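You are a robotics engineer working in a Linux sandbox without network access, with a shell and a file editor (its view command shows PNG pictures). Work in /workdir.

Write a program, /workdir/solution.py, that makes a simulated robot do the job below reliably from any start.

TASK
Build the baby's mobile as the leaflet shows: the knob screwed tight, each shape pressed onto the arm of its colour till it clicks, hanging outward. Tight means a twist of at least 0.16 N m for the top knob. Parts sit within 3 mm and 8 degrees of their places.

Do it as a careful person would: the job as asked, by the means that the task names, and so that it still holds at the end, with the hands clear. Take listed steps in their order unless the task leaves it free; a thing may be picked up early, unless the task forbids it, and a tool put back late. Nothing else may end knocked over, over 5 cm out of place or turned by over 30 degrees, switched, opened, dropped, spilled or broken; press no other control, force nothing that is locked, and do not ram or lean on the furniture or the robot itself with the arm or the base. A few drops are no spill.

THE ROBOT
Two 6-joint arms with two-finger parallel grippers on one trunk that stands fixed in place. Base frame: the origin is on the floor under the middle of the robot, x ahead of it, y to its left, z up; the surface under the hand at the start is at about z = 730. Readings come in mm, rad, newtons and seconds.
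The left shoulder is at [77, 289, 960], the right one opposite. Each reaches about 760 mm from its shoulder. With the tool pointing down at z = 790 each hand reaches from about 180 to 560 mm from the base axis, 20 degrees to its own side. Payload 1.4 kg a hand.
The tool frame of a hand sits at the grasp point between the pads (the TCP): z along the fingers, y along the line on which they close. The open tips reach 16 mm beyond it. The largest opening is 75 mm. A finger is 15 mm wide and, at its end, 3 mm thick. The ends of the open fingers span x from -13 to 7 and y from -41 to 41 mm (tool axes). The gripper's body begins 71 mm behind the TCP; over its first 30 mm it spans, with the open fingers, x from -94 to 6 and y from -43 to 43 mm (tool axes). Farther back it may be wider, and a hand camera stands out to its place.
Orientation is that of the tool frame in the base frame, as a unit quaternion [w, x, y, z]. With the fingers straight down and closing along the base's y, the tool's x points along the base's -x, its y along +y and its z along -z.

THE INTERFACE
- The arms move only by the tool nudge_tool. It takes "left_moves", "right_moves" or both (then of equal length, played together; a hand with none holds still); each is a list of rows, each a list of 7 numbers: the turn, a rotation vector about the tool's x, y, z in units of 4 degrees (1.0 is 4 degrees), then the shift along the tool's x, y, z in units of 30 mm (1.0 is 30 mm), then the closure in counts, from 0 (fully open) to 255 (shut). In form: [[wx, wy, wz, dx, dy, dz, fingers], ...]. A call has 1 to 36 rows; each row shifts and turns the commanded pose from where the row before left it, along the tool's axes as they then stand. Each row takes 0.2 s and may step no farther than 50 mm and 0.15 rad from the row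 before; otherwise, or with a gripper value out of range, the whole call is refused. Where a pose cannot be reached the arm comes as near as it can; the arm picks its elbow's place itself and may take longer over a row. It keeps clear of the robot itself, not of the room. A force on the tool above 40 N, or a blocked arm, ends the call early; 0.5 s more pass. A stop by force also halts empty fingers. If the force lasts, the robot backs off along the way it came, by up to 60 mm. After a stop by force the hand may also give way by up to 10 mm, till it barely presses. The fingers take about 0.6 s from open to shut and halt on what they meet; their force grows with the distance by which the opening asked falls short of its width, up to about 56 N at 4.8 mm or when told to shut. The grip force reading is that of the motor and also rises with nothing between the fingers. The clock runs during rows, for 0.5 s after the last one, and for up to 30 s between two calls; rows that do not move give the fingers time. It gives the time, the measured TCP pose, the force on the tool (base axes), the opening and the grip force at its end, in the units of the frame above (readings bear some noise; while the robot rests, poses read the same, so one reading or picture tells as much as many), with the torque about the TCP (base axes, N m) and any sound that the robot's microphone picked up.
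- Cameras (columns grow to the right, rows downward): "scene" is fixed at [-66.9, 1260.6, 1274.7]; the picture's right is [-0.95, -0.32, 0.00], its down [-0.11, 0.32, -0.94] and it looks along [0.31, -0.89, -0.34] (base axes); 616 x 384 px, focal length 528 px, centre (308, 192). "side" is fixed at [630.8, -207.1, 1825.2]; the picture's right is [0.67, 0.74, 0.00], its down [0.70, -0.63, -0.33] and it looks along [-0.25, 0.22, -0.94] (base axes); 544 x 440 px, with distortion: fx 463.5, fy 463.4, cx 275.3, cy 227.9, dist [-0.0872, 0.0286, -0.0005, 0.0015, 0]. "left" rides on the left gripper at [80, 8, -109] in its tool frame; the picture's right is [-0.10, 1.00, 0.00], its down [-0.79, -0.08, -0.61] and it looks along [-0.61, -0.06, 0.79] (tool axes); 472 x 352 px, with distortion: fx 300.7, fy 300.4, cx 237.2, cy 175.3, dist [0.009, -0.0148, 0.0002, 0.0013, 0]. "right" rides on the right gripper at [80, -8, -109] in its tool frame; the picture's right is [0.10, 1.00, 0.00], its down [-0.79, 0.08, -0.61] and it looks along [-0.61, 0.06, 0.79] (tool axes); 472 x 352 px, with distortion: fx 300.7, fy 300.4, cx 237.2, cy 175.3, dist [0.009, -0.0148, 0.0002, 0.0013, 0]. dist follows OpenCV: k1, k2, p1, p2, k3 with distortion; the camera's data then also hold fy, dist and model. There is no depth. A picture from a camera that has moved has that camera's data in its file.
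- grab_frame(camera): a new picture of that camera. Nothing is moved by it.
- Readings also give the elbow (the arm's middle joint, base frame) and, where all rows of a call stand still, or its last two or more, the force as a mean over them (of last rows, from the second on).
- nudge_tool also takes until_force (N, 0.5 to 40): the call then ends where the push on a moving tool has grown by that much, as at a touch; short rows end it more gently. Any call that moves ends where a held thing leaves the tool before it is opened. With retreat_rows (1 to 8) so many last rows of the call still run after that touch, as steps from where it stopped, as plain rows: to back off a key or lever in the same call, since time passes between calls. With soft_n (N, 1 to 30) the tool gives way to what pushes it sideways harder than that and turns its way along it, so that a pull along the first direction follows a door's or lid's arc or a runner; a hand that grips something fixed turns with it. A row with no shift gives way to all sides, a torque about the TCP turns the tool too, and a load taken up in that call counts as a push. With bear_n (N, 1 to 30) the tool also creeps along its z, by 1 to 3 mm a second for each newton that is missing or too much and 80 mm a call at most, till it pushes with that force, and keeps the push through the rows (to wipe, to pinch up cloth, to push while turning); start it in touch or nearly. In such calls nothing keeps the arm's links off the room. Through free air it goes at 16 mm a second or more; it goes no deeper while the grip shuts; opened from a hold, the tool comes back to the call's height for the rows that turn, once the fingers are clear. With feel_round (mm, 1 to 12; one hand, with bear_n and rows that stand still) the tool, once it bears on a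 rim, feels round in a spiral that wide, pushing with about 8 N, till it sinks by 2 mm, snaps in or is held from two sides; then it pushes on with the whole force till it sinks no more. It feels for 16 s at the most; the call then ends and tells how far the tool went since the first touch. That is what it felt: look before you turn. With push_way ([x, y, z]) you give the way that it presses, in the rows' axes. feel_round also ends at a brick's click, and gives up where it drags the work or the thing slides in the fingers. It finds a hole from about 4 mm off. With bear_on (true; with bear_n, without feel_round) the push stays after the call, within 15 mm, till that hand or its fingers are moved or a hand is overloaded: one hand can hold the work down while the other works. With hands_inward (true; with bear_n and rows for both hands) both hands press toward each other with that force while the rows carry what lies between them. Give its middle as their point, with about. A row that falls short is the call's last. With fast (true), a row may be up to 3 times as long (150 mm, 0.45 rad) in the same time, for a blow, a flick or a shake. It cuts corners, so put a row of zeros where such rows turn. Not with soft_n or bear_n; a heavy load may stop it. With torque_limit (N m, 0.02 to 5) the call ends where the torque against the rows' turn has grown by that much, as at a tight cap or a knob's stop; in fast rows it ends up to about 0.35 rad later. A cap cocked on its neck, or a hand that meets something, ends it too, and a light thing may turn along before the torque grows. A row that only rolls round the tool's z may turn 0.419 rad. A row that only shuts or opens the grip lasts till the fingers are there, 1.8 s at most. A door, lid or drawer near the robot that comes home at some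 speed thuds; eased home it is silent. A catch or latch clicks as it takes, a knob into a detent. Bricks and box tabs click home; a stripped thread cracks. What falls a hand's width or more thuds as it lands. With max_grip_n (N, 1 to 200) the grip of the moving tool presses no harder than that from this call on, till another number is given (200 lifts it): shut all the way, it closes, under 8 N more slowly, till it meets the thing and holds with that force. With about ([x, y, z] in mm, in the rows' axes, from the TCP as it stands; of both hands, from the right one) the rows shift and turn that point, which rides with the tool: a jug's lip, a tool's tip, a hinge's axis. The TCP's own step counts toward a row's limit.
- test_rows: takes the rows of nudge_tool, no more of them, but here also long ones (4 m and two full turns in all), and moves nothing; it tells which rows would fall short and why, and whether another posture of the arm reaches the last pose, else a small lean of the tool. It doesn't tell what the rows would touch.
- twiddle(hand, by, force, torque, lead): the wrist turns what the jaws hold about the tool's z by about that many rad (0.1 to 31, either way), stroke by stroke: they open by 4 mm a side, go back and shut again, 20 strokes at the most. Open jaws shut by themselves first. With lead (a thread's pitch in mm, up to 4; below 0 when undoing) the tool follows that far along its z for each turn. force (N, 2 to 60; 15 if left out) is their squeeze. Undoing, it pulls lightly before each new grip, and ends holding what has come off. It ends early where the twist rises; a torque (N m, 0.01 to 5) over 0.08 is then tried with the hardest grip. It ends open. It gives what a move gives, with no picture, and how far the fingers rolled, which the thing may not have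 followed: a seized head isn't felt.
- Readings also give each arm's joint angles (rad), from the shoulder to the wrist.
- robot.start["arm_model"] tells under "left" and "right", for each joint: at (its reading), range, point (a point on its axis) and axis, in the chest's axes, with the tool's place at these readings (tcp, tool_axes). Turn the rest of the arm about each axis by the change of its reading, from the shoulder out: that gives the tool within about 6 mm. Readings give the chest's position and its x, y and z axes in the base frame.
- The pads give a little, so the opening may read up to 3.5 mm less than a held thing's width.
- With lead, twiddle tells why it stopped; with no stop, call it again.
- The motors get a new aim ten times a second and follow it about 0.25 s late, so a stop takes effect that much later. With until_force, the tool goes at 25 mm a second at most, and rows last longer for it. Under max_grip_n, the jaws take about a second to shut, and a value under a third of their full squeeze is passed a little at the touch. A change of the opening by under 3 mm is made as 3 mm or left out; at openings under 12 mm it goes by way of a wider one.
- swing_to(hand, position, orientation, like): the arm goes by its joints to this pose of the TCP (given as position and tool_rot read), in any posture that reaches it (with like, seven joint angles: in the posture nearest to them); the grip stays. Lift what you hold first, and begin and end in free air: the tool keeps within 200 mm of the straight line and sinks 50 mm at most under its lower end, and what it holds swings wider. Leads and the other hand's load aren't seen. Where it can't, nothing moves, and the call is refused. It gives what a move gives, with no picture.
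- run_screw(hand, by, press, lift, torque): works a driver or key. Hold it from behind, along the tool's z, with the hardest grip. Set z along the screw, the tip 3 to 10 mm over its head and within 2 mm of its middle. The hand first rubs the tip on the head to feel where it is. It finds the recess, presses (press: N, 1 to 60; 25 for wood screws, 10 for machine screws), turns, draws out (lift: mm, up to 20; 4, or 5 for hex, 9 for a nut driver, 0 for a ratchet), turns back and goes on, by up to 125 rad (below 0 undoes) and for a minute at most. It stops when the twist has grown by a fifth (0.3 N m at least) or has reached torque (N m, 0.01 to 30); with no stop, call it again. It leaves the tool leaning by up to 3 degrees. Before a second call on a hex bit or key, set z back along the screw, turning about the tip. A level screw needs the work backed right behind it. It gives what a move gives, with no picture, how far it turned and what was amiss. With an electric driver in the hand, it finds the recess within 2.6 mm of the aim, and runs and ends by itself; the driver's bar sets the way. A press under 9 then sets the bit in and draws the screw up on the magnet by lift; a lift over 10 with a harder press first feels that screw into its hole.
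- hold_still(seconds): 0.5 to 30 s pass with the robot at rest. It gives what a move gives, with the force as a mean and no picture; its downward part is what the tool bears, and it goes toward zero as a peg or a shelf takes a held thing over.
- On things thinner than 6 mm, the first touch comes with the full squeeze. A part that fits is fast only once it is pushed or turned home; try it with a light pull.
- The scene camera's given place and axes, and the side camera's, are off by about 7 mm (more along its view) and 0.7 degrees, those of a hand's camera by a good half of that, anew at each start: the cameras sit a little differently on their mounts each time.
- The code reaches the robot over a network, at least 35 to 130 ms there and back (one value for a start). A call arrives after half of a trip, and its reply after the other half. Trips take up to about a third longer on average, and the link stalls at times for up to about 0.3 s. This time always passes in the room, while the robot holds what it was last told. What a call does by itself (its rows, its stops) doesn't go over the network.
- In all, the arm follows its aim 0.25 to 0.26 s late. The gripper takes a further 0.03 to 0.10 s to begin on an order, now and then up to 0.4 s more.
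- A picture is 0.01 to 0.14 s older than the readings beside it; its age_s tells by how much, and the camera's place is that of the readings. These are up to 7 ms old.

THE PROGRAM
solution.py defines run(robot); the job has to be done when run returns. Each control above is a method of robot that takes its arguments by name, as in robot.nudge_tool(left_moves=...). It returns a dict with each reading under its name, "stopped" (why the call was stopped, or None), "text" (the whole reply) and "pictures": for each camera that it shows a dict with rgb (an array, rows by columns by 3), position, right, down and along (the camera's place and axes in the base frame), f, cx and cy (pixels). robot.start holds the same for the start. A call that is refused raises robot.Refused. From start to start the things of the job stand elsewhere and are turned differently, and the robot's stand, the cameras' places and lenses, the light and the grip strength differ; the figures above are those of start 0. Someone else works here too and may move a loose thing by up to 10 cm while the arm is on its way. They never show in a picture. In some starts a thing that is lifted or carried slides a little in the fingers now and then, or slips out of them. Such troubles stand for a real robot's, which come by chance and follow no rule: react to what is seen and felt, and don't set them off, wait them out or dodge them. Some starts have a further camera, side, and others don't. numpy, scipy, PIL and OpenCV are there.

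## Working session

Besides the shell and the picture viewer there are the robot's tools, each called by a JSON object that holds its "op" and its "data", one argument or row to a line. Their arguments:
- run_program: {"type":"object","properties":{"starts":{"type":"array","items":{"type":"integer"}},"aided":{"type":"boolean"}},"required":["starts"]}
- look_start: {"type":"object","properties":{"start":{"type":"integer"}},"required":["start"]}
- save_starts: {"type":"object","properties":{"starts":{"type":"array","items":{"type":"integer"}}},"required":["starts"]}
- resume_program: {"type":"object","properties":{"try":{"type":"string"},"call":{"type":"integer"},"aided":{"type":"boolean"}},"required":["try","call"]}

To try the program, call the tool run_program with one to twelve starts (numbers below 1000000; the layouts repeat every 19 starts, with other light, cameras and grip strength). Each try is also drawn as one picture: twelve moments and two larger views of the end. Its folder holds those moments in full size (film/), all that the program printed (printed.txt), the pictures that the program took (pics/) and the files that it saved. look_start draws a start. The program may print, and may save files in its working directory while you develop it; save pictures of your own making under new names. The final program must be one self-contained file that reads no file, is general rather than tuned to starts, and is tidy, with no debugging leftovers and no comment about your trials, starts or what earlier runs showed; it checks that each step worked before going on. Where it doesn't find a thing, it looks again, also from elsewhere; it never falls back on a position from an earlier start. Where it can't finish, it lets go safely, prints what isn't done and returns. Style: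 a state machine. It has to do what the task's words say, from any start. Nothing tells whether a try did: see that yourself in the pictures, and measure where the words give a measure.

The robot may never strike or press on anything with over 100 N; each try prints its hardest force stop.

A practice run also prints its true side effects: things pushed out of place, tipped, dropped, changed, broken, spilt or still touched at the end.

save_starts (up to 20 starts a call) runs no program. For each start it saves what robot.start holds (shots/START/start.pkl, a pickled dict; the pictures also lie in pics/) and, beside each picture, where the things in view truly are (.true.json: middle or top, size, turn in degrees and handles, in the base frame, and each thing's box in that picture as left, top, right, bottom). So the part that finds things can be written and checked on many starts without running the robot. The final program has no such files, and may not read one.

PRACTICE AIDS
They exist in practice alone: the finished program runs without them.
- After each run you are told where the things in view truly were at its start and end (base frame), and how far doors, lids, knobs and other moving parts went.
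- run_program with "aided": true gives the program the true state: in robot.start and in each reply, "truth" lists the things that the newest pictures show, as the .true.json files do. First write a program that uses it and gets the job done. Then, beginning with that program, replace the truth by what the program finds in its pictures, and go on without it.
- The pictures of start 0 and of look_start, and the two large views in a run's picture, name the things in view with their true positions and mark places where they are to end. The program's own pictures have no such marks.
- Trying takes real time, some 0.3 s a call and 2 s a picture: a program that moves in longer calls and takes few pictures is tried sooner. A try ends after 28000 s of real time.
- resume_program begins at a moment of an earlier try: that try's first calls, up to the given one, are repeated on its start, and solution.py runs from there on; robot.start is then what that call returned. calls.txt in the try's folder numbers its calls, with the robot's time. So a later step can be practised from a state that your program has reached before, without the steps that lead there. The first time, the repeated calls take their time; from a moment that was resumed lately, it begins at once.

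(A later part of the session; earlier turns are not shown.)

```bash
cd /workdir; grep -E '== (PICK|LAY|TURN|TIGHTEN)|^\[[0-9]+ [0-9]+s\] [a-z_]+ \([a-z/ ]+\):' runs/047_start89/log.txt | sed 's/real [0-9]* cpu [0-9]*//' | cut -c1-130 | head -70; ./ff 047_start89 1268 1290 look 200
```

```text
[48 78s] == PICK foot  left cost 0.4 w 44 [370.  90.] lean 20/20
[60 102s] == LAY foot  left cost 0.2 w 44 [370.  90.] lean 19/20
[66 111s] == PICK mast  right cost 1.1 w 23 seat lean 30/60
[107 184s] == PICK disc  left cost 0.8 w 52 seat lean 20/20
[144 248s] == PICK yellow/blue arm  left cost 1.1 w 18 seat lean 10/10
[182 315s] == PICK pink/teal arm  left cost 1.3 w 18 seat lean 10/10
[217 376s] == PICK orange/purple arm  left cost 1.1 w 32 seat lean 10/10
[229 398s] pick (orange/purple arm): the left hand was stopped: stopped in row 6 (left hand): the held thing left the tool; the co
[236 405s] == PICK orange/purple arm  left cost 1.3 w 18 seat lean 10/10
[292 504s] == PICK knob  left cost 0.4 w 29 seat lean 20/20
[329 575s] == TIGHTEN knob 
[436 810s] == PICK fish  right cost 0.9 w 18 seat lean 25/20
[578 1032s] == TURN knob 
[592 1068s] == TURN knob 
[603 1091s] == TURN knob 
[615 1111s] == TURN knob 
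[629 1136s] == PICK cloud  right cost 0.8 w 18 seat lean 25/20
[673 1212s] == TURN knob 
[689 1250s] == PICK star  right cost 1.7 w 18 seat lean 10/60
[741 1334s] == TURN knob 
[753 1394s] == TURN knob 
[766 1419s] == TURN knob 
[779 1479s] == TURN knob 
[793 1506s] == PICK moon  right cost 3.4 w 18 [398. -90.] lean 12/20
[808 1540s] == LAY moon  right cost 0.2 w 18 [398. -90.] lean 16/18
[814 1548s] == PICK moon  right cost 2.4 w 18 seat lean 44/50
[830 1597s] carry (moon): its seat isn't where it was
[1049 1938s] hang_on (moon): it doesn't go onto its seat
[1054 1952s] == LAY moon  right cost 1.9 w 18 [ 441. -124.] lean 42/43
[1063 1969s] == PICK moon  right cost 5.2 w 18 [ 327. -104.] lean 20/20
[1078 2010s] == LAY moon  right cost 0.2 w 18 [ 327. -104.] lean 20/20
[1087 2023s] == TURN knob 
[1103 2072s] == PICK moon  right cost 2.3 w 18 seat lean 35/61
[1205 2244s] == PICK heart  right cost 3.4 w 44 [ 300. -101.] lean 6/5
[1218 2280s] == LAY heart  right cost 0.1 w 44 [ 300. -101.] lean 6/6
[1224 2288s] == PICK heart  right cost 1.6 w 18 seat lean 23/48
[1263 2351s] == PICK sun  right cost 4.1 w 8 [ 242. -124.] lean 24/27
[1282 2415s] pick (sun): the right hand was stopped: stopped in row 1 (right hand): the force on the tool passed its limit at 62 N
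[1290 2427s] == PICK sun  right cost 3.0 w 52 [ 425. -110.] lean 18/17
[1305 2470s] == LAY sun  right cost 0.2 w 52 [ 425. -110.] lean 17/16
[1311 2479s] == PICK sun  right cost 1.1 w 18 seat lean 6/70
[1363 2567s] == TIGHTEN knob 
--- 047_start89 1268-1290
[1269] look#1269 right board:0.96/10 sun:0.98/1
[1281] at grasp [-0.72 -3.47 -1.54] [-15.1 -0.7 23.2]
[1282] nudge_tool stopped in row 1 (right hand): the force on the tool passed its limit at 62 N (the readings are from after the stop); the commanded pose is now the measured one
[1282] pick (sun): the right hand was stopped: stopped in row 1 (right hand): the force on the tool passed its limit at 62 N (the readings are from after the stop); the commanded pose is now the measu
[1282] == RECOVER sun
[1287] look#1287 right board:0.97/1 sun:0.98/3
[1287] == CHOOSE sun
[1287] == LOCATE sun
[1290] look#1290 right board:0.99/8 sun:1.00/2
[1290] == CHOOSE sun
[1290] == PICK sun right cost 3.0 w 52 [ 425. -110.] lean 18/17
```

```bash
cd /workdir; grep -h 'at grasp' runs/04[567]*/log.txt | python3 -c "
import sys,re,numpy as np
R=np.array([[float(x) for x in ' '.join(re.findall(r'\[([^\]]*)\]',l)[1:]).split()] for l in sys.stdin])
f=np.linalg.norm(R[:,3:],axis=1);m=np.linalg.norm(R[:,:3],axis=1)
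print(len(R),np.percentile(f,[50,90,97,99]).round(1));print(R[np.argsort(-f)[:16]].round(1))"; grep -E '^\[12(6[3-9]|7[0-9]|8[01]) ' runs/047_start89/log.txt | cut -c1-150; dev/r.sh dev/q2.py 047_start89 1270 1284 sun; dev/r.sh dev/show.py 047_start89 3 1.2 "1266,1269,1287" None
```

```text
632 [ 3.5  7.9  9.8 10.8]
[[ -0.7  -3.5  -1.5 -15.1  -0.7  23.2]
 [  2.   -0.5  -1.6  -7.8   0.8  15.7]
 [ -2.8  -1.2  -2.8  -3.8   0.8  16.8]
 [  0.3   0.   -1.8  -6.9   1.1  15.7]
 [  1.1  -0.6  -1.5  -7.1   2.1  10.4]
 [  0.5  -0.2   0.7 -10.8  -0.6   2.8]
 [ -1.1  -0.6  -0.1 -10.4  -2.8   1.2]
 [ -0.8  -0.6   0.6  -8.9  -5.8   1.3]
 [ -0.7   0.3  -0.3 -10.3  -2.9   0. ]
 [ -0.9  -1.   -0.4 -10.4  -2.1   1.3]
 [  0.2  -0.6   1.2  10.3   1.5  -2.4]
 [ -0.4   0.3  -0.2 -10.2   2.2   0.5]
 [  1.1  -0.6   1.8   9.8  -1.4  -3.1]
 [  0.1  -0.5   0.4 -10.    1.9   1.5]
 [ -0.6  -0.   -0.6  -8.6   5.5   1. ]
 [ -1.4   0.1  -0.8  -9.8  -2.5   1.6]]
[1263 2351s] look#1263 left 0.2s board:1.00/1 foot:0.94/1 leaflet:1.00/0 moon:0.94/2 star:0.94/6
[1263 2351s] seated [ 0.02 -0.14  0.17 -0.61 -0.2   0.11] [0.32 0.13] 0.12269954823114833
[1263 2351s] == CHOOSE heart real 3502 cpu 354
[1263 2351s] == PICK sun real 3539 cpu 389 right cost 4.1 w 8 [ 242. -124.] lean 24/27
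[1267 2395s] look#1267 right 0.1s board:0.97/3 sun:0.96/0
[1269 2397s] look#1269 right 0.1s board:0.96/10 sun:0.98/1
[1270 2400s]    settle [-0.98  1.62 -0.49]
[1271 2402s]    settle [-1.43  0.72 -1.08]
[1272 2404s]    settle [-2.03 -0.34 -1.2 ]
[1273 2406s] near grasp [ 2.94 -1.83 -0.61]
[1274 2407s] near grasp [ 3.24 -2.58  0.63]
[1275 2408s] near grasp [ 2.23 -2.69 -0.2 ]
[1276 2409s] near grasp [ 1.01 -2.95 -1.23]
[1277 2410s] near grasp [ 0.91 -3.22 -1.35]
[1278 2411s] near grasp [ 0.09 -3.55 -1.5 ]
[1279 2412s] near grasp [ 0.03 -3.97 -1.53]
[1280 2413s] near grasp [-0.51 -3.87 -1.6 ]
[1281 2414s] at grasp [-0.72 -3.47 -1.54] [-15.1  -0.7  23.2]
1270 right 9 [ 312. -284.  797.] [-1.  1.  3.] [316.0, -292.0, 745.0] -96.0 74
1271 right 9 [ 313. -283.  798.] [ 2. -1. -2.] [316.0, -292.0, 745.0] -96.0 74
1272 right 9 [ 314. -282.  798.] [-1.  0. -1.] [316.0, -292.0, 745.0] -96.0 74
1273 right 4 [ 316. -278.  779.] [-16.  -8.  28.] [318.0, -292.0, 746.0] -66.0 76
1274 right 2 [ 316. -278.  778.] [-21. -10.  30.] [318.0, -291.0, 746.0] -63.0 77
1275 right 2 [ 317. -278.  778.] [-15.  -8.  30.] [318.0, -290.0, 746.0] -61.0 77
1276 right 2 [ 318. -278.  780.] [-18.  -6.  24.] [318.0, -290.0, 746.0] -60.0 77
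1277 right 2 [ 318. -278.  780.] [-13.  -5.  22.] [318.0, -289.0, 746.0] -60.0 77
1278 right 2 [ 319. -277.  780.] [-16.  -2.  23.] [318.0, -289.0, 746.0] -59.0 77
1279 right 2 [ 319. -277.  780.] [-13.  -2.  24.] [319.0, -288.0, 746.0] -59.0 78
1280 right 2 [ 319. -277.  780.] [-14.  -1.  23.] [319.0, -288.0, 746.0] -58.0 78
1281 right 2 [ 320. -278.  780.] [-15.  -1.  23.] [319.0, -287.0, 746.0] -58.0 78
1282 right 5 [ 326. -279.  784.] [-7. -4. 12.] [318.0, -287.0, 745.0] -73.0 76
1283 right 0 [ 326. -278.  784.] [-5. -2.  5.] [318.0, -286.0, 745.0] -76.0 75
1284 right 3 [ 326. -279.  784.] [-4.  0.  7.] [318.0, -286.0, 745.0] -77.0 75
```

View /workdir/v/a.png

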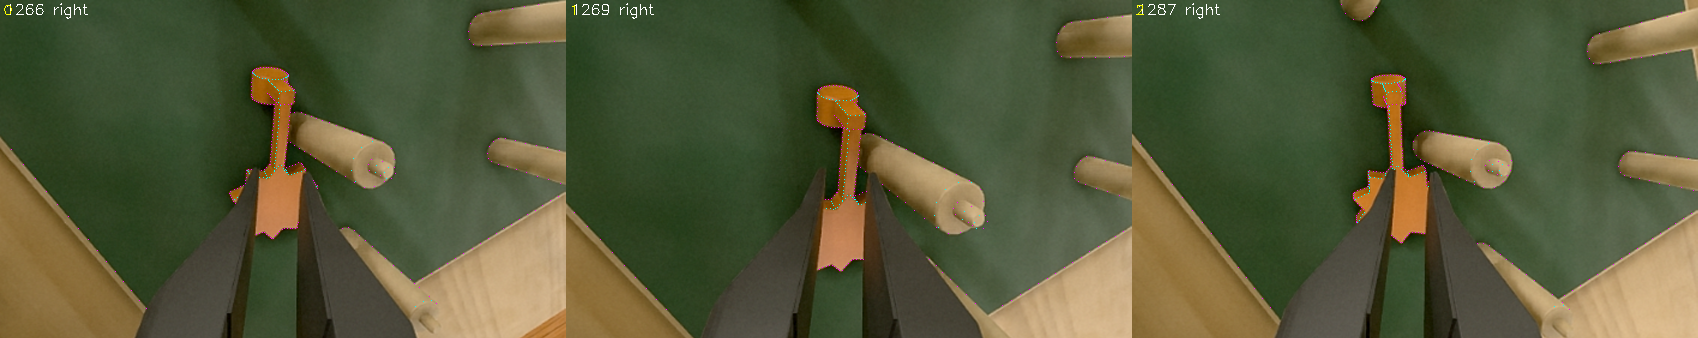

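```bash
cd /workdir; python3 - <<'EOF'
exec(open('dev/ed.py').read())
sub('''            if norm(hand.miss(tool, point)) < 1.2 + 0.25 * attempt:
                break
''','''            if norm(hand.miss(tool, point)) < 1.2 + 0.25 * attempt or norm(hand.force) > WEDGED:
                break
''')
sub('''        if norm(hand.miss(tool, point)) > 5:
''','''        if norm(hand.miss(tool, point)) > 5 or norm(hand.force) > WEDGED:
''')
sub('''EMPTY = 1.5 ''','''WEDGED = 20.0  # N: open fingers that feel more than this have run against something
EMPTY = 1.5 ''')
sub('for squeeze in (0, 1.5, 3, 4.5):','for squeeze in (0, 1.5, 3, 4.5, 6):')
EOF
grep -E '^\[(8[1-9][0-9]|9[0-9][0-9]|10[0-4][0-9]) [0-9]+s\] (peck|fit|regain|vantage|carry|lifted|== )' runs/047_start89/log.txt | sed 's/np.float64//g; s/  */ /g' | cut -c1-150 | head -64
```

```text
[814 1548s] == CHOOSE moon real 2385 cpu 209
[814 1548s] == PICK moon real 2387 cpu 211 right cost 2.4 w 18 seat lean 44/50
[826 1572s] lifted 16.3 [-0.02 0.29 0.07 1.29 -0.06 -0.12]
[826 1572s] == CARRY moon real 2410 cpu 212
[830 1597s] regain [0, (1923.7501149731006)]
[830 1597s] carry (moon): its seat isn't where it was
[830 1597s] == RECOVER moon real 2456 cpu 221
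[833 1603s] == CHOOSE moon real 2464 cpu 221
[833 1603s] == LOCATE moon real 2464 cpu 221
[837 1619s] == CHOOSE moon real 2489 cpu 224
[837 1619s] == CARRY moon real 2489 cpu 224
[841 1640s] == HANG_ON moon real 2520 cpu 230
[841 1640s] vantage [-0.09 -0.48 1.77 1.27 1.19 -0.28]
[847 1648s] fit [ 1.11 -0.96 19.64 -0.35 -0.35 -0.13] 0.17 [-2.4 -5.7 -2.7] mast [372.37 93.98] [ 0.03 -0.08]
[851 1652s] fit [-0.37 1.16 10.73 -0.32 0.47 -0.12] 0.24 [2.8 3.5 0.4] mast [372.35 93.98] [0.03 0.04]
[857 1663s] fit [-1.4 1.1 10.63 0.17 0.39 -0.03] 0.20 [4.2 6.9 2.1] mast [372.25 93.89] [ 0.13 -0.02]
[863 1673s] fit [-0.37 -0.82 13.08 -0.19 0.03 0.06] 0.18 [3.9 4.6 1.5] mast [372.27 93.89] [0.05 0.07]
[864 1675s] peck 0 [ 0.63 -2.65 7.54 0.16 0.35 0.18] [0. 0.2 2.9]
[866 1675s] fit [ 1.34 -1.95 9.37 -0.18 -0.04 0.17] 0.20 [0. 0.2 2.9] mast [372.44 93.98] [ 0.24 -0.05]
[873 1681s] fit [-0.11 -0.58 11.47 0.21 -0.05 -0.08] 0.17 [ 0.2 0.1 -2. ] mast [372.52 94. ] [0.13 0.03]
[879 1692s] fit [-0.9 0.66 12.08 0.06 0.38 -0.05] 0.16 [2.4 4.4 1.6] mast [372.45 94.01] [0.16 0.05]
[882 1695s] fit [ 0.31 0.56 14.2 -0.2 -0.06 -0.04] 0.16 [-3.1 -3.7 -2. ] mast [372.43 94.01] [ 0.21 -0.01]
[883 1697s] peck 1 [ 0.97 0.7 5.83 0.24 0.61 -0.05] [-1.9 -2.9 0.1]
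[884 1697s] regain [0, (2020.403018742434)]
[885 1697s] fit [ 0.58 0.3 6.25 0.23 0.47 -0.17] 0.53 [-1.9 -2.9 0.1] mast [372.33 94. ] [0.18 0.01]
[893 1707s] fit [ 0.52 1.32 13.13 -0.19 -0.01 0.32] 0.17 [-4.7 -7.1 -3.7] mast [372.28 93.9 ] [0.24 0.05]
[899 1717s] fit [ 1.12 -0.68 15.25 -0.12 -0.13 -0.23] 0.16 [-1.7 -2.7 -0.1] mast [372.31 93.99] [ 0.2 -0.04]
[905 1728s] fit [-0.68 -0.32 10.39 -0.09 -0.39 -0.61] 0.15 [-1.1 -2.4 -2. ] mast [372.32 93.9 ] [0.31 0.17]
[906 1729s] peck 2 [-0.57 0.15 7.49 0.02 -0.11 -0.57] [-3.7 -6.5 -0.9]
[907 1729s] regain [0, (2001.025132064932)]
[908 1729s] fit [-1.03 -0.06 8.09 -0.24 -0.4 -0.89] 0.50 [-3.7 -6.5 -0.9] mast [372.13 93.79] [0.64 0.43]
[915 1737s] fit [ 0.16 0.73 11.58 -0.16 0.41 -0.19] 0.16 [ 1.3 1.8 -0.4] mast [371.87 93.74] [0.7 0.22]
[921 1748s] fit [-0.3 -0.33 16.01 -0.18 -0.27 0. ] 0.16 [-2.4 -4. -1.8] mast [371.93 93.75] [0.65 0.24]
[927 1758s] fit [-1.71 -0.04 12.13 0.12 0.13 -0.17] 0.15 [2.8 4. 1.5] mast [371.99 93.72] [0.64 0.25]
[933 1769s] fit [-1.09 -0.43 12.43 0.08 -0. -0.08] 0.15 [-1. -1.3 -2.5] mast [372.09 93.68] [0.57 0.21]
[934 1770s] peck 3 [-0.49 -0.11 7.54 0.38 0.36 -0.08] [-4.6 -7. -1.6]
[935 1770s] regain [0, (2052.552527189675)]
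[936 1770s] fit [-1.64 0.41 8.74 0.2 -0.15 0.05] 0.50 [-4.6 -7. -1.6] mast [371.96 93.56] [0.8 0.47]
[945 1783s] fit [ 1.28 0.05 11.85 0.09 0.34 -0.2 ] 0.15 [-0.1 -1.7 -0.4] mast [372.09 93.6 ] [0.57 0.29]
[951 1794s] fit [-0.89 2.32 9.48 -0.07 -0.04 -0.13] 0.15 [5.1 7.8 3. ] mast [372.12 93.57] [0.85 0.49]
[957 1804s] fit [-0.98 2.01 9.46 0.26 0.34 -0.2 ] 0.15 [-0.9 -0.2 -1.8] mast [372.18 93.55] [0.9 0.54]
[960 1808s] fit [ 0.39 1.46 13.51 -0.07 -0.01 0. ] 0.15 [-1.9 -1.1 -2.1] mast [372.27 93.53] [0.89 0.52]
[961 1809s] peck 4 [ 1.69 0.51 7.2 0.22 0.42 -0.18] [-6.5 -7.2 -3.2]
[962 1809s] regain [0, (2088.4067400684835)]
[963 1809s] fit [ 1.28 -0.13 7.93 0.16 0.18 -0.62] 0.52 [-6.5 -7.2 -3.2] mast [372.28 93.51] [0.99 0.63]
[973 1824s] fit [-0.14 -1.63 9.35 -0.08 -0.09 -0.26] 0.15 [4.3 7. 1.9] mast [372.33 93.44] [1.13 0.85]
[974 1826s] peck 5 [ 0.37 -1.93 7.78 0.01 -0.03 -0.23] [-2.7 -2.7 -0.1]
[976 1826s] fit [ 0.03 -2.01 9.24 -0.02 -0.46 -0.33] 0.18 [-2.7 -2.7 -0.1] mast [372.08 93.33] [1.33 0.9 ]
[985 1837s] fit [-0.75 -1.78 12.75 -0.18 0.05 -0.98] 0.15 [1.6 2.2 2.4] mast [372.29 93.38] [1.48 0.76]
[988 1840s] fit [ 0.54 -0.25 13.62 -0.31 -0.09 -0.44] 0.14 [-4. -4.8 -3. ] mast [372.39 93.34] [1.56 0.7 ]
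[994 1851s] fit [-3.25 2.02 9.6 0.06 -0.23 -0.13] 0.14 [-1.1 -2.1 -2. ] mast [372.4 93.22] [1.68 1.2 ]
[998 1862s] vantage [-0.36 -0.49 1.99 1.15 0.87 -0.78]
[1001 1865s] fit [ 0.85 -1.16 16.53 -0.36 -0.42 -0.21] 0.15 [-3.31 -4.31 -2.73] mast [372.55 93.16] [1.61 1.14]
[1005 1876s] vantage [-0.44 -0.35 2.06 1.11 0.66 -1.26]
[1008 1878s] fit [ 2.18 -1. 14.95 -0.48 0.15 -0.33] 0.16 [-4.39 -5.78 -3.05] mast [372.54 93.16] [1.7 0.75]
[1009 1880s] peck 6 [ 4.28 -1.1 6.92 -0.04 0.33 -0.05] [-0.8 1.2 3.7]
[1011 1880s] fit [ 1.85 -0.91 9.46 -1.02 -0.57 0.45] 0.23 [-0.8 1.2 3.7] mast [372.83 92.8 ] [1.49 1.57]
[1019 1889s] fit [ 3.54 1.18 10.02 0.32 1.01 -0.41] 0.22 [-3.6 -5.1 -2.3] mast [372.83 92.9 ] [1.64 0.93]
[1023 1900s] vantage [-0.25 -0.78 2.12 1.07 1.03 -0.75]
[1026 1902s] fit [ 0.37 0.82 6.25 0.88 1.12 -0.28] 0.18 [5.99 7.76 1.61] mast [372.89 92.99] [1.55 0.73]
[1032 1913s] fit [ 2.63 -0.22 14.84 -0.21 -0.35 -0.06] 0.17 [-3.8 -3.9 -2.8] mast [372.86 92.93] [1.63 0.86]
[1038 1924s] fit [ 1.89 -0.2 13.3 0.14 -0.03 -0.16] 0.15 [-4.1 -5.4 -1.3] mast [372.92 92.93] [1.55 0.86]
[1043 1932s] fit [ 1.7 0.33 11.73 0.09 0.22 -0.27] 0.15 [3.7 4.5 1.2] mast [372.99 92.95] [1.56 0.84]
[1044 1934s] peck 7 [ 4.1 -0.12 7.3 0.39 0.18 -0.15] [-4.3 -6.6 -1.8]
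```

```bash
cd /workdir; ./ff 047_start90 735 790 look 190 | cut -c1-210 | tail -48
```

```text
[744] regain [0, np.float64(1246.9245441545463)]
[744] look#744 right moon:0.77/0 leaflet:0.84/1 pink:1.00/4 | MISS orange/purple arm s0.30 f0.42 c0.64 x24 L471 sh0.82
[744] risen 4.7 ('mast', [294, 42, 856], -148.0, 0)
[745] == PRESS moon
[746] press 8 False [ 3.23 -4.29 1.04 -0.37 -1.13 -3.65] [-1.87 -2.66 8.98] [296, 42, 762], -22.0, 2 [301, 49, 858], -141.0, 5)
[747] press 12 False [ 3.81 -3.55 -1.52 -0.53 -0.99 -3.5 ] [-0.85 -1.6 12.05] [299, 40, 762], -18.0, 2 [305, 47, 858], -138.0, 6)
[748] press 16 False [ 4.94 -3.1 -3.02 -0.63 -0.95 -3.47] [-0.1 -1.36 13.72] [301, 39, 763], -17.0, 2 [307, 47, 859], -137.0, 6)
[749] press 16 False [ 4.54 -2.35 -2.82 -0.78 1.41 -3.05] [-0.54 -0.82 14.07] [301, 38, 763], -16.0, 2 [307, 47, 859], -136.0, 6)
[750] press 16 False [ 2.65 -0.53 -4.48 0.25 -3.23 -2.32] [ 2.67 -1.1 15.36] [302, 38, 762], -15.0, 2 [308, 46, 858], -134.0, 6)
[751] press 16 False [ 4.59 -1. -3.15 1.93 -1.69 -0.68] [-0.12 -0.73 13.88] [303, 37, 763], -14.0, 2 [309, 45, 859], -134.0, 6)
[752] press 16 False [ 3.97 2.13 -2.88 -1.54 -0.9 -0.91] [ 1.16 -1.28 14.73] [305, 36, 762], -12.0, 2 [310, 45, 859], -132.0, 6)
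[753] press 22 False [ 3.09 0.86 -9.02 0.17 -0.35 1.01] [ 1.87 0.23 18.89] [305, 36, 763], -11.0, 3 [312, 45, 859], -131.0, 7)
[754] press 22 False [ 4.92 1.98 -8.14 0.07 1.36 0.94] [ 1.23 -0.34 17.77] [306, 36, 764], -11.0, 3 [313, 46, 859], -131.0, 7)
[755] press 22 False [ 0.96 2.23 -11.13 0.72 -2.08 0.98] [ 3.69 -0.55 19.79] [306, 35, 762], -10.0, 2 [312, 43, 858], -130.0, 6)
[756] press 22 False [ 3.55 1.94 -7.88 2.02 -0.86 1.87] [ 1.21 0.37 17.79] [307, 35, 763], -10.0, 3 [313, 44, 859], -130.0, 7)
[757] press 22 False [ 3.55 3.88 -7.92 -1.08 -0.53 1.3 ] [ 1.44 -1.03 17.51] [307, 35, 763], -9.0, 3 [314, 44, 859], -129.0, 7)
[758] nudge_tool stopped in row 9 (right hand): the arm was blocked; the commanded pose is now the measured one
[758] press (moon): the right hand was stopped: stopped in row 9 (right hand): the arm was blocked; the commanded pose is now the measured one
[758] == RECOVER moon
[760] == RELEASE moon
[761] nudge_tool heard: thud
[762] == VERIFY moon
[763] regain [0, np.float64(1563.8704481676482)]
[763] look#763 right leaflet:1.00/6 | MISS orange/purple arm s0.23 f0.17 c0.90 x14 L382 sh0.67 | MISS knob s0.22 f0.71 c0.46 x16 L223 sh1.00
[764] regain [np.float64(443.86564662148976), np.float64(286.2800054377759)]
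[764] look#764 left board:0.95/1 leaflet:1.00/1 pink:0.91/13 | MISS fish s0.63 f0.26 c0.54 x0 L113 sh0.40 | MISS moon s0.53 f0.14 c0.94 x5 L349 sh0.99
[767] regain [np.float64(53.32500438654524), np.float64(1489.2436290659862)]
[767] look#767 left board:1.00/1 leaflet:0.99/1 | MISS fish s0.61 f0.18 c0.71 x5 L220 sh0.78 | MISS moon s0.63 f0.12 c0.96 x6 L411 sh0.99
[769] regain [np.float64(216.53837978906412), np.float64(390.58501005415303)]
[769] look#769 left board:0.99/0 leaflet:1.00/2 | MISS fish s0.64 f0.14 c0.72 x8 L223 sh0.81 | MISS moon s0.68 f0.12 c0.96 x7 L395 sh1.00
[771] regain [np.float64(135.32211831971523), np.float64(1193.9431965441431)]
[771] look#771 left leaflet:0.95/3 star:0.83/2 pink:0.98/8 | MISS orange/purple arm s0.58 f0.76 c1.00 x11 L226 sh0.28 | MISS fish s0.66 f0.22 c0.81 x3 L236 sh0.82 | MISS moon s0.63 f0.06 c0.
[771] seated [0. 0. 0. 0. 0. 0.] [ 0.04 -3.28] 4.351906704758562
[771] verify (moon): it doesn't show on its seat
[771] == RECOVER moon
[774] regain [0, np.float64(1598.3031651872545)]
[774] look#774 right leaflet:1.00/1 | MISS knob s0.57 f0.00 c1.00 x1 L103 sh0.43 | MISS orange/purple arm s0.40 f0.00 c0.99 x2 L294 sh0.56
[774] == CHOOSE moon
[774] == LOCATE foot
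[777] look#777 left board:0.91/2 yellow:0.94/13 mast:0.85/21 pink:0.96/3 leaflet:1.00/3 knob:0.95/1 orange:0.97/0 fish:0.91/16 heart:0.87/5 moon:0.92/2 | MISS foot s0.57 f0.42 c0.69 x3 L176 
[777] == CHOOSE foot
[777] == LOCATE moon
[779] look#779 left board:1.00/1 foot:1.00/12 moon:0.96/4
[779] == CHOOSE moon
[779] == TURN knob
[782] look#782 left board:0.97/2 pink:0.97/2 knob:0.86/3 yellow:0.94/15 disc:1.00/0 orange:0.68/8 cloud:0.78/1 fish:0.97/2 mast:0.96/1 leaflet:0.97/0 star:0.92/0
[787] top grip 27.9 55.2
[788] hub stroke 37.5 40 [-3.42 2.31 0.01] [0.05 0.03 0.37] [-0.07 -0.81 0.56]
```

```bash
cd /workdir; awk -F'[][ ]' '$2>=690 && $2<=745' runs/047_start90/log.txt | grep -v settle | sed 's/np.float64//g; s/  */ /g' | cut -c1-200 | tail -50; dev/r.sh dev/show.py 047_start90 3 1.25 "722,723,740,741,743,744" None
```

```text
[693 1367s] look#693 right 0.1s moon:0.83/2 knob:0.74/5 orange:0.85/7 leaflet:0.95/2
[693 1367s] == HANG_ON moon real 1995 cpu 160
[693 1367s] vantage [-0.2 0. 1.9 1.1 0.56 0.23]
[695 1370s] look#695 left 0.2s board:0.99/3 orange:0.95/1 pink:0.68/10 moon:0.95/11 fish:0.96/18 leaflet:1.00/17
[698 1376s] look#698 right 0.1s moon:0.85/1 leaflet:0.88/4 orange:0.92/4 knob:0.93/5
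[699 1376s] look#699 left 0.2s board:0.97/0 leaflet:0.93/3 moon:0.98/3 orange:0.97/1 pink:0.89/0 fish:1.00/1
[699 1376s] fit [ 1.51 -0.76 16.19 0.08 -0.47 -0.11] 0.17 [1.1 0. 0.5] mast [318.45 45.59] [-0.14 0.05]
[703 1382s] look#703 right 0.1s moon:0.84/1 leaflet:0.93/5 orange:0.86/1 knob:0.93/0
[704 1382s] look#704 left 0.2s board:0.99/1 leaflet:0.81/4 moon:0.95/2 orange:0.95/1 pink:0.96/1 fish:0.94/1
[704 1382s] fit [-0.69 1.19 12.58 -0.13 -0.09 0.02] 0.16 [-0.5 0. -0.7] mast [318.41 45.57] [ 0.03 -0.04]
[709 1393s] look#709 right 0.1s moon:0.88/1 leaflet:0.85/3 orange:0.84/2 knob:0.89/1
[710 1393s] look#710 left 0.2s board:0.95/0 leaflet:0.83/1 moon:0.96/5 orange:0.97/1 pink:0.96/0 fish:1.00/0
[710 1393s] fit [-0.49 -0.6 11.35 0.04 0.18 -0.1 ] 0.15 [ 0.1 -0.4 -3. ] mast [318.44 45.51] [-0.04 0.03]
[711 1395s] peck 0 [ 0.16 -1.82 7.31 -0.12 0.66 -0.26] [-3.4 -3.2 -0.5]
[712 1395s] look#712 right 0.2s moon:0.81/2 pink:0.97/1 orange:0.93/8 knob:0.93/1
[713 1395s] look#713 left 0.2s board:1.00/1 leaflet:0.85/1 pink:0.95/2 orange:0.94/1 moon:0.97/3 fish:0.97/2
[713 1395s] fit [-0.26 -0.79 8.37 0.27 0.29 -0.01] 0.18 [-3.4 -3.2 -0.5] mast [318.78 45.26] [ 0.03 -0.09]
[715 1396s] look#715 left 0.2s board:1.00/0 leaflet:0.92/1 moon:0.84/6 pink:0.95/0 orange:1.00/2 fish:1.00/2
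[716 1396s] look#716 right 0.1s moon:0.92/1 orange:0.90/5 knob:0.95/1 leaflet:0.85/2
[716 1396s] risen -0.7 ('mast', [293, 42, 856], -148.0, 0)
[722 1408s] look#722 right 0.1s moon:0.92/2 leaflet:0.97/2 orange:0.89/1 knob:1.00/3
[723 1408s] look#723 left 0.2s board:0.98/0 leaflet:0.98/2 moon:0.99/1 pink:1.00/0 orange:0.96/1 fish:0.99/2
[723 1408s] fit [ 2.74 0.8 15.98 -0.05 -0.38 -0.02] 0.16 [ 0.5 -0.1 1.3] mast [318.75 45.24] [-0.07 -0.02]
[728 1419s] look#728 right 0.1s moon:0.88/0 leaflet:1.00/0 orange:0.89/1 knob:0.93/0
[729 1419s] look#729 left 0.2s board:0.99/0 leaflet:0.96/2 moon:0.97/2 pink:0.92/1 orange:0.95/1 fish:0.98/1
[729 1419s] fit [ 0.81 0.64 12.75 -0.07 0.14 -0.02] 0.15 [1.3 2.4 0.2] mast [318.83 45.2 ] [-0.05 -0.12]
[734 1429s] look#734 right 0.1s moon:0.91/0 leaflet:0.97/7 orange:0.90/1 knob:1.00/1
[735 1429s] look#735 left 0.2s board:0.99/0 leaflet:0.96/0 moon:0.92/2 pink:1.00/0 orange:0.99/3 fish:0.99/1
[735 1429s] fit [ 1.32 0.29 16.07 0.2 -0.32 -0.05] 0.15 [-2.6 -2.8 -2.4] mast [318.83 45.14] [-0. -0.04]
[737 1433s] look#737 right 0.1s moon:0.86/0 leaflet:0.95/5 orange:0.93/1 knob:1.00/1
[738 1433s] look#738 left 0.2s board:0.99/0 leaflet:0.98/0 moon:0.99/2 orange:0.98/0 pink:0.96/0 fish:0.99/0
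[738 1433s] fit [ 0.36 -0.28 13.29 0.02 -0.01 -0.01] 0.14 [2.9 2.1 0.2] mast [318.86 45.1 ] [-0.1 -0.05]
[739 1434s] peck 1 [ 0.09 -0.19 1.91 -0.46 1.26 -0.14] [-1.3 -1.2 0.6]
[740 1434s] regain [(54.0), 0]
[740 1434s] look#740 right 0.7s leaflet:0.95/1 moon:0.87/0 pink:1.00/3 | MISS orange/purple arm s0.56 f0.41 c0.92 x12 L366 sh0.90
[741 1434s] look#741 left 0.2s board:0.95/0 leaflet:0.98/0 moon:0.92/7 pink:0.79/9 orange:0.97/1 fish:0.65/7
[741 1434s] fit [ 0.94 -9.63 -2.95 -5.06 4.3 -5.47] 1.17 [-1.3 -1.2 0.6] mast [304.62 53.11] [ 0.26 -5.64]
[743 1437s] look#743 left 0.2s board:0.90/0 leaflet:0.98/0 moon:0.97/3 pink:0.79/5 orange:0.73/17 fish:0.75/13
[744 1437s] regain [0, (1246.9245441545463)]
[744 1437s] look#744 right 1.5s moon:0.77/0 leaflet:0.84/1 pink:1.00/4 | MISS orange/purple arm s0.30 f0.42 c0.64 x24 L471 sh0.82
[744 1437s] risen 4.7 ('mast', [294, 42, 856], -148.0, 0)
[745 1440s] == PRESS moon real 2107 cpu 167
regain [np.float64(48.0), 0]
regain [0, np.float64(1886.0408193693681)]
```

View /workdir/v/a.png

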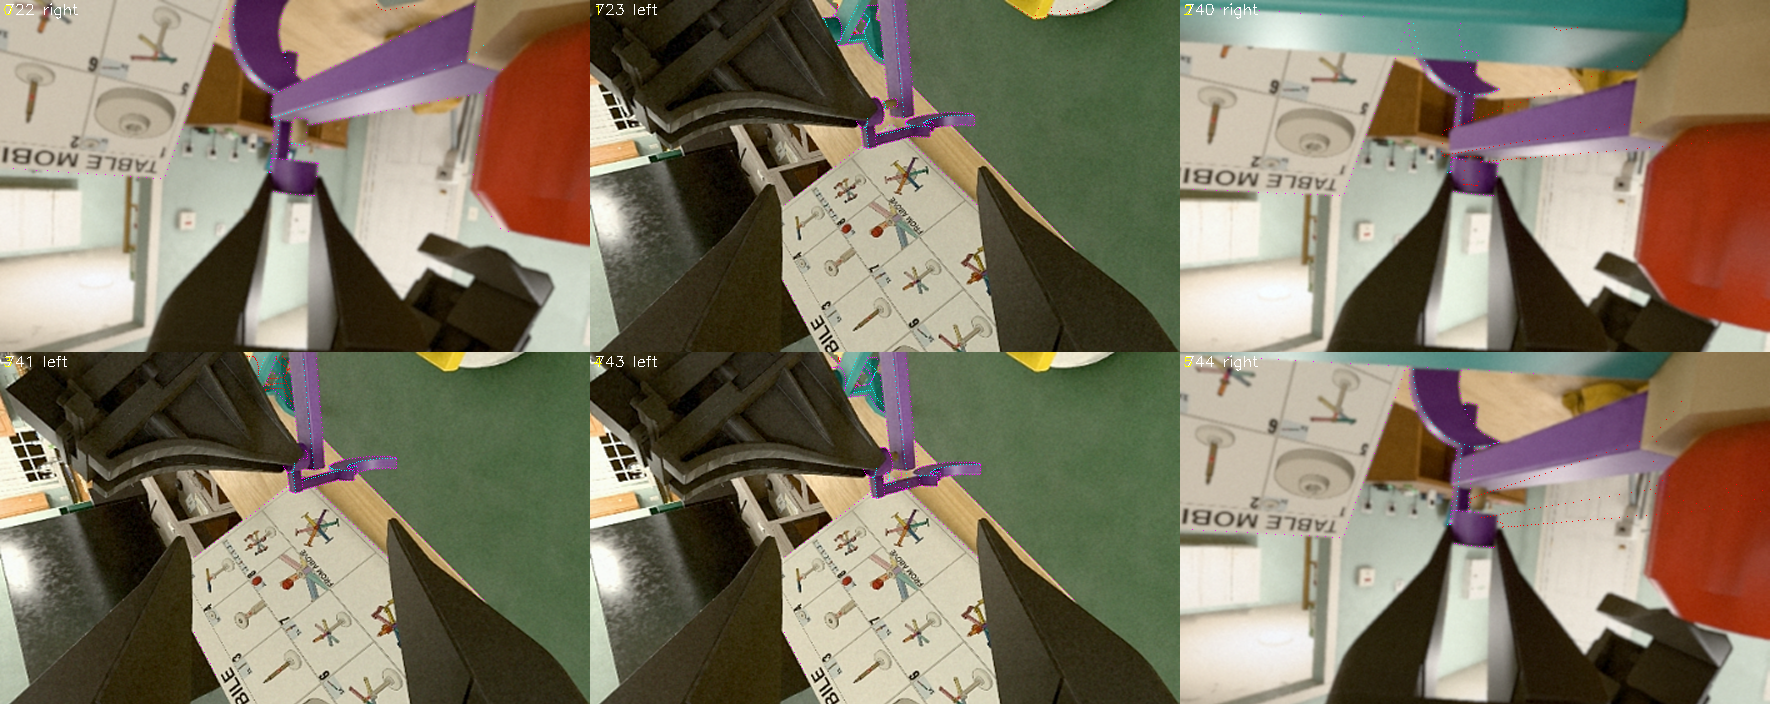

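```bash
cd /workdir; cat dev/y3.py; dev/r.sh dev/y3.py 047_start90 740,741 moon orange/purple\ arm; sed -n 65,187p src/e_vis.py
```

```text
# y3.py RUN n part parent : trace of the updates in a look
P=pics_of(sys.argv[1]);part,par=sys.argv[3],sys.argv[4]
_take=Sight.take;_rec=Sight.recapture;_uns=Sight.unslip
def st(w): return f"rel {twist(w.relative(par,part))[:3].round(1)} mast {(w.value['mast'][:3,3]).round(1)} {(w.value['mast'][:2,2]*57).round(1)} sd {np.sqrt(np.diag(w.doubt(par,part))[:3]).round(2)}"
def take(self,name,m):
    _take(self,name,m);print('   take',name[:8],mstr(m),st(self.world))
def rec(self,name,key,cov):
    r=_rec(self,name,key,cov);print('   recapture',name[:8],key,np.sqrt(np.diag(cov))[:3].round(1),r);return r
Sight.take=take;Sight.recapture=rec
_cmp=Sight.compare
def cmp(self,name,extra=0):
    m=_cmp(self,name,extra)
    if m is not None and not convincing(m): print('   no',name[:8],mstr(m))
    return m
Sight.compare=cmp
for n in sys.argv[2].split(','):
    s=sight_of(P[int(n)]);print(n,s.side,st(s.world));s.study()
740 right rel [-105.1    0.2   11.4] mast [ 0.2 -0.3 11. ] [-0.   0.1] sd [4.66 6.   2.61]
   take leaflet s0.95 f1.00 c0.47 x1 L216 sh0.26 rel [-105.1    0.3   11.5] mast [ 0.3 -0.3 11. ] [-0.   0.1] sd [4.66 6.   2.61]
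   take moon s0.88 f0.88 c0.88 x0 L285 sh0.49 rel [-105.1    0.3   11.5] mast [ 0.3 -0.3 11. ] [-0.   0.1] sd [4.62 5.98 2.52]
   no pink/tea s1.00 f0.19 c1.00 x0 L186 sh0.27
   no pink/tea s1.00 f0.22 c1.00 x0 L192 sh0.28
   recapture pink/tea mast [0.2 0.2 0.1] False
   recapture pink/tea pink/teal arm [0.3 0.3 0.3] False
   recapture pink/tea foot [2. 2. 0.] False
   recapture pink/tea mast [0.7 0.7 0.3] False
   recapture pink/tea foot [8. 8. 0.] False
   take orange/p s0.86 f0.61 c0.90 x2 L386 sh0.77 rel [-105.8    0.1   12. ] mast [ 0.2 -0.3 10.9] [-0.2  0. ] sd [0.62 0.32 0.12]
   take knob s1.00 f0.51 c1.00 x3 L82 sh1.00 rel [-105.2    0.3   12.1] mast [ 0.1 -0.3 10.9] [0.  0.1] sd [0.48 0.27 0.11]
741 left rel [-119.8   -6.9    9.4] mast [ 0.5 -0.2 10.9] [-1.  -0.4] sd [4.6  7.76 2.66]
   take board s0.95 f0.89 c0.97 x0 L196 sh0.09 rel [-119.8   -6.9    9.4] mast [ 0.5 -0.2 10.9] [-1.  -0.4] sd [4.6  7.76 2.66]
   take leaflet s0.98 f0.98 c0.98 x0 L229 sh0.35 rel [-119.8   -6.9    9.4] mast [ 0.5 -0.2 10.9] [-1.  -0.4] sd [4.6  7.76 2.66]
   take moon s0.92 f0.98 c0.81 x7 L281 sh0.90 rel [-119.4   -6.2    9.8] mast [ 0.5 -0.3 10.9] [-0.9 -0.4] sd [4.59 7.74 2.65]
   take pink/tea s0.69 f0.64 c0.70 x9 L41 sh0.09 rel [-122.9   15.4   13.3] mast [ 0.2  0.2 10.8] [ 0.4 -2.2] sd [1.16 2.02 1.92]
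   take orange/p s0.99 f0.96 c1.00 x2 L184 sh0.23 rel [-106.1    9.4    6.5] mast [ 1.1  0.9 11.1] [-2.7 -4.4] sd [0.28 1.44 0.98]
   no fish s0.58 f0.70 c0.21 x6 L93 sh0.32
   no fish s0.56 f0.84 c0.23 x11 L99 sh0.35
   recapture fish mast [0.2 0.2 0.1] False
   recapture fish fish [0.3 0.3 0.3] False
   no fish s0.76 f0.87 c0.84 x70 L81 sh0.29
   recapture fish foot [2. 2. 0.] False
   recapture fish mast [0.7 0.7 0.3] False
   recapture fish foot [8. 8. 0.] False
    def project(self, outline, pose):
        """The outline's pixels, and how they move with a twist of the pose."""
        seen = carried(pose, outline.points)
        by_point = np.concatenate([np.tile(np.eye(2), (len(seen), 1, 1)), -(seen[:, :2] / seen[:, 2:])[:, :, None]], 2)
        by_shift = by_point * (self.focal / seen[:, 2:])[:, :, None] @ pose[:3, :3]
        slopes = np.concatenate([by_shift, np.cross(outline.points[:, None], by_shift)], 2)
        slopes[outline.round, :, 5] = 0
        return self.pixels(seen), slopes

    def outline(self, model, pose, screens):
        """The samples of the model's edges that show in the picture; screens are meshes that may hide them."""
        seen = carried(pose, model.points)
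        facing = np.einsum("nki,ni->nk", model.normals[model.sides], inverse(pose)[:3, 3] - model.points) > 0
        outer = facing[:, 0] != facing[:, 1]
        keep = np.flatnonzero((outer | (model.sharp & facing[:, 0])) & (seen[:, 2] > NEAREST))
        keep = keep[first_hit(seen[keep, :2] / seen[keep, 2:], carried(pose, model.verts), model.faces) > seen[keep, 2] - 0.3]
        whole = max(1, outer[keep].sum())
        keep = keep[self.shows(self.pixels(seen[keep]))]
        for screen in screens:
            keep = keep[first_hit(seen[keep, :2] / seen[keep, 2:], *screen) > seen[keep, 2] - 1.0]
        along = self.pixels(seen[keep] + model.steps[keep] @ pose[:3, :3].T) - self.pixels(seen[keep])
        lengths = norm(along, axis=1) + 1e-9
        normals = along[:, ::-1] * (1, -1) / lengths[:, None] * np.where(facing[keep, 0], -1, 1)[:, None]
        colours = model.colours[np.where(facing[keep, 0], model.sides[keep, 0], model.sides[keep, 1])]
        return Outline(model.points[keep], model.round[keep], normals, outer[keep], colours, np.minimum(lengths, 6),
                       outer[keep].sum() / whole)

    def edges(self, outline, pixels, reach):
        """For each sample, how far along its normal the likeliest edge lies, and that edge's contrast."""
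        steps = np.arange(-np.ceil(2.5 * reach + 3), np.ceil(2.5 * reach + 3) + 0.1, 0.5)
        at = (pixels[:, None] + outline.normals[:, None] * steps[:, None]).astype(np.float32)
        aside = (0.8 * outline.normals[:, None, ::-1] * (1, -1)).astype(np.float32)
        profile = sum(cv2.remap(self.light, at + k * aside, None, cv2.INTER_CUBIC, borderMode=cv2.BORDER_REPLICATE)
                      for k in (-1, 0, 1)) / 3
        contrast = norm(profile[:, 4:] - profile[:, 2:-2], axis=2)[:, :-2]
        contrast = np.pad(contrast, ((0, 0), (3, 3)))
        own = self.share_of(outline.colours, at.transpose(1, 0, 2), 0.6).T
        agreement = (0.3 + np.roll(own, 3, 1)) * (1.3 - np.roll(own, -3, 1))
        peaks = (contrast > np.roll(contrast, 1, 1)) & (contrast >= np.roll(contrast, -1, 1))
        score = peaks * np.sqrt(contrast) * np.exp(-0.5 * (steps / (1.3 * reach)) ** 2)
        best = (score * np.where(outline.outer[:, None], agreement, 1))[:, 4:-4].argmax(1) + 4
        before, top, after = (contrast[np.arange(len(best)), best + k] for k in (-1, 0, 1))
        offset = steps[best] + (0.25 * (before - after) / np.minimum(before - 2 * top + after, -1e-6)).clip(-0.5, 0.5)
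        return offset, top * peaks[np.arange(len(best)), best]

    def search(self, model, pose, cov, screens):
        """Brings the model's silhouette roughly over the patch of its colours, within what cov allows."""
        guess, stiffness, reach = pose, np.linalg.inv(cov), None
        for blur in (16, 8, 4, 4, 2, 2):
            outline = self.outline(model, guess, screens)
            pick = np.flatnonzero(outline.outer)
            pick = pick[::len(pick) // 70 + 1]
            if len(pick) < 6:
                break
            pixels, slopes = (part[pick] for part in self.project(outline, guess))
            motion = np.einsum("nki,nkj->ij", slopes, slopes) / (2 * len(pick))
            if np.trace(motion @ cov) < (0.8 * blur) ** 2:
                continue
            scatter = 1.7 * cov if reach is None else np.linalg.inv(stiffness + motion / reach ** 2)
            tries = RANDOM.standard_normal((500, 6)) @ np.linalg.cholesky(scatter).T * RANDOM.uniform(0.2, 1.2, (500, 1))
            tries[0] = 0
            at, step = pixels + np.einsum("nki,ti->tnk", slopes, tries), outline.normals[pick] * blur
            colours = outline.colours[pick]
            score = (self.share_of(colours, at - step, blur) - self.share_of(colours, at + step, blur)).mean(1)
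            away = tries + between(pose, guess)
            score = 30 * score / max(score.max(), 0.02) - 0.5 * np.einsum("ti,ij,tj->t", away, stiffness, away)
            guess, reach = guess @ untwist(tries[np.argsort(score)[-4:]].mean(0)), 0.8 * blur
        return guess

    def match(self, model, pose, cov, screens):
        """Fits the model's edges to the picture's, from a pose with this covariance. None if too little of it shows."""
        cov = cov + spread(0.02, 0.02, 0.01, 0.01)
        guess, stiffness = self.search(model, pose, cov, screens), np.linalg.inv(cov)
        for reach in (2.5, 1.8, 1.2, 0.9, 0.8):
            if reach in (2.5, 1.2):
                outline = self.outline(model, guess, screens)
                if outline.lengths[outline.outer].sum() < 30:
                    return None
            pixels, slopes = self.project(outline, guess)
            offset, contrast = self.edges(outline, pixels, reach)
            slopes = np.einsum("nk,nki->ni", outline.normals, slopes)
            coarseness = np.maximum(1, FINEST / carried(guess, outline.points)[:, 2].clip(NEAREST))
            trust = outline.lengths * np.clip((contrast - 2.5) / 12, 0, 1) * np.where(outline.outer, 1, 0.5 / reach)
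            trust /= (0.35 * coarseness) ** 2 * max(6, trust.sum() / 35)
            away, step, swell = between(pose, guess), np.zeros(6), 0.0
            for scale in (1.0, 0.6, 0.45):
                errors = (offset - slopes @ step - swell * outline.outer) / coarseness
                weights = trust / (1 + (errors / (scale * reach)) ** 2)
                # Blur swells or shrinks the whole silhouette alike, which must not be taken for a change of distance.
                swelling = weights * outline.outer / (weights @ outline.outer + 1 / SWELL ** 2)
                weighted = slopes * weights[:, None] - np.outer(swelling, (weights * outline.outer) @ slopes)
                information = weighted.T @ slopes
                step = np.linalg.solve(information + stiffness, weighted.T @ offset - stiffness @ away)
                swell = swelling @ (offset - slopes @ step)
            guess, offset = guess @ untwist(step), offset - slopes @ step
        counted = outline.lengths * outline.outer * (outline.colours != COLOURS.index("steel"))
        inside, outside = self.share_of(outline.colours, pixels + np.multiply.outer((-1.8, 2.5), outline.normals), 0.6)
        support, filled, clean = (counted @ value / max(counted.sum(), 1) for value in
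                                  ((np.abs(offset) < 0.9 * coarseness) & (contrast > 4), inside > 0.35, outside < 0.5))
        away = between(pose, guess)
        return Match(guess, information, -weighted.T @ offset, support, filled, clean,
                     away @ stiffness @ away, counted.sum(), outline.share)

    def slip(self, model, pose, screens):
        """A twist along the model's slide with which its few telling edges fit clearly better, or None."""
        outline, slide = self.outline(model, pose, screens), np.array(model.slide, float)
        motion = self.project(outline, pose)[1] @ slide
        weights = outline.lengths * (np.sum(motion * outline.normals, 1) / (norm(motion, axis=1) + 1e-9)) ** 2
        telling = weights > 0.25 * outline.lengths
        if weights[telling].sum() < 8:
            return None
        parts = np.linspace(-1, 1, 121)
        at = np.array([self.pixels(carried(pose @ untwist(part * slide), outline.points[telling])) for part in parts])
        normals, colours = outline.normals[telling], outline.colours[telling]
        inner, outer = (cv2.remap(self.light, (at + k * normals).astype(np.float32), None, cv2.INTER_LINEAR,
                                  borderMode=cv2.BORDER_REPLICATE) for k in (-0.8, 0.8))
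        parted = self.share_of(colours, at - 1.8 * normals, 0.6) * (1 - self.share_of(colours, at + 2.2 * normals, 0.6))
        evidence = np.clip((norm(inner - outer, axis=2) - 4) / 30, 0, 1) * np.where(outline.outer[telling], 0.4 + parted, 0.5)
        score = (evidence * self.shows(at)) @ weights[telling]
        best = score.argmax()
        clearly = score[best] > 1.5 * score[57:64].max() + 3 and score[best] > 0.35 * weights[telling].sum()
        return parts[best] * slide if clearly else None
```

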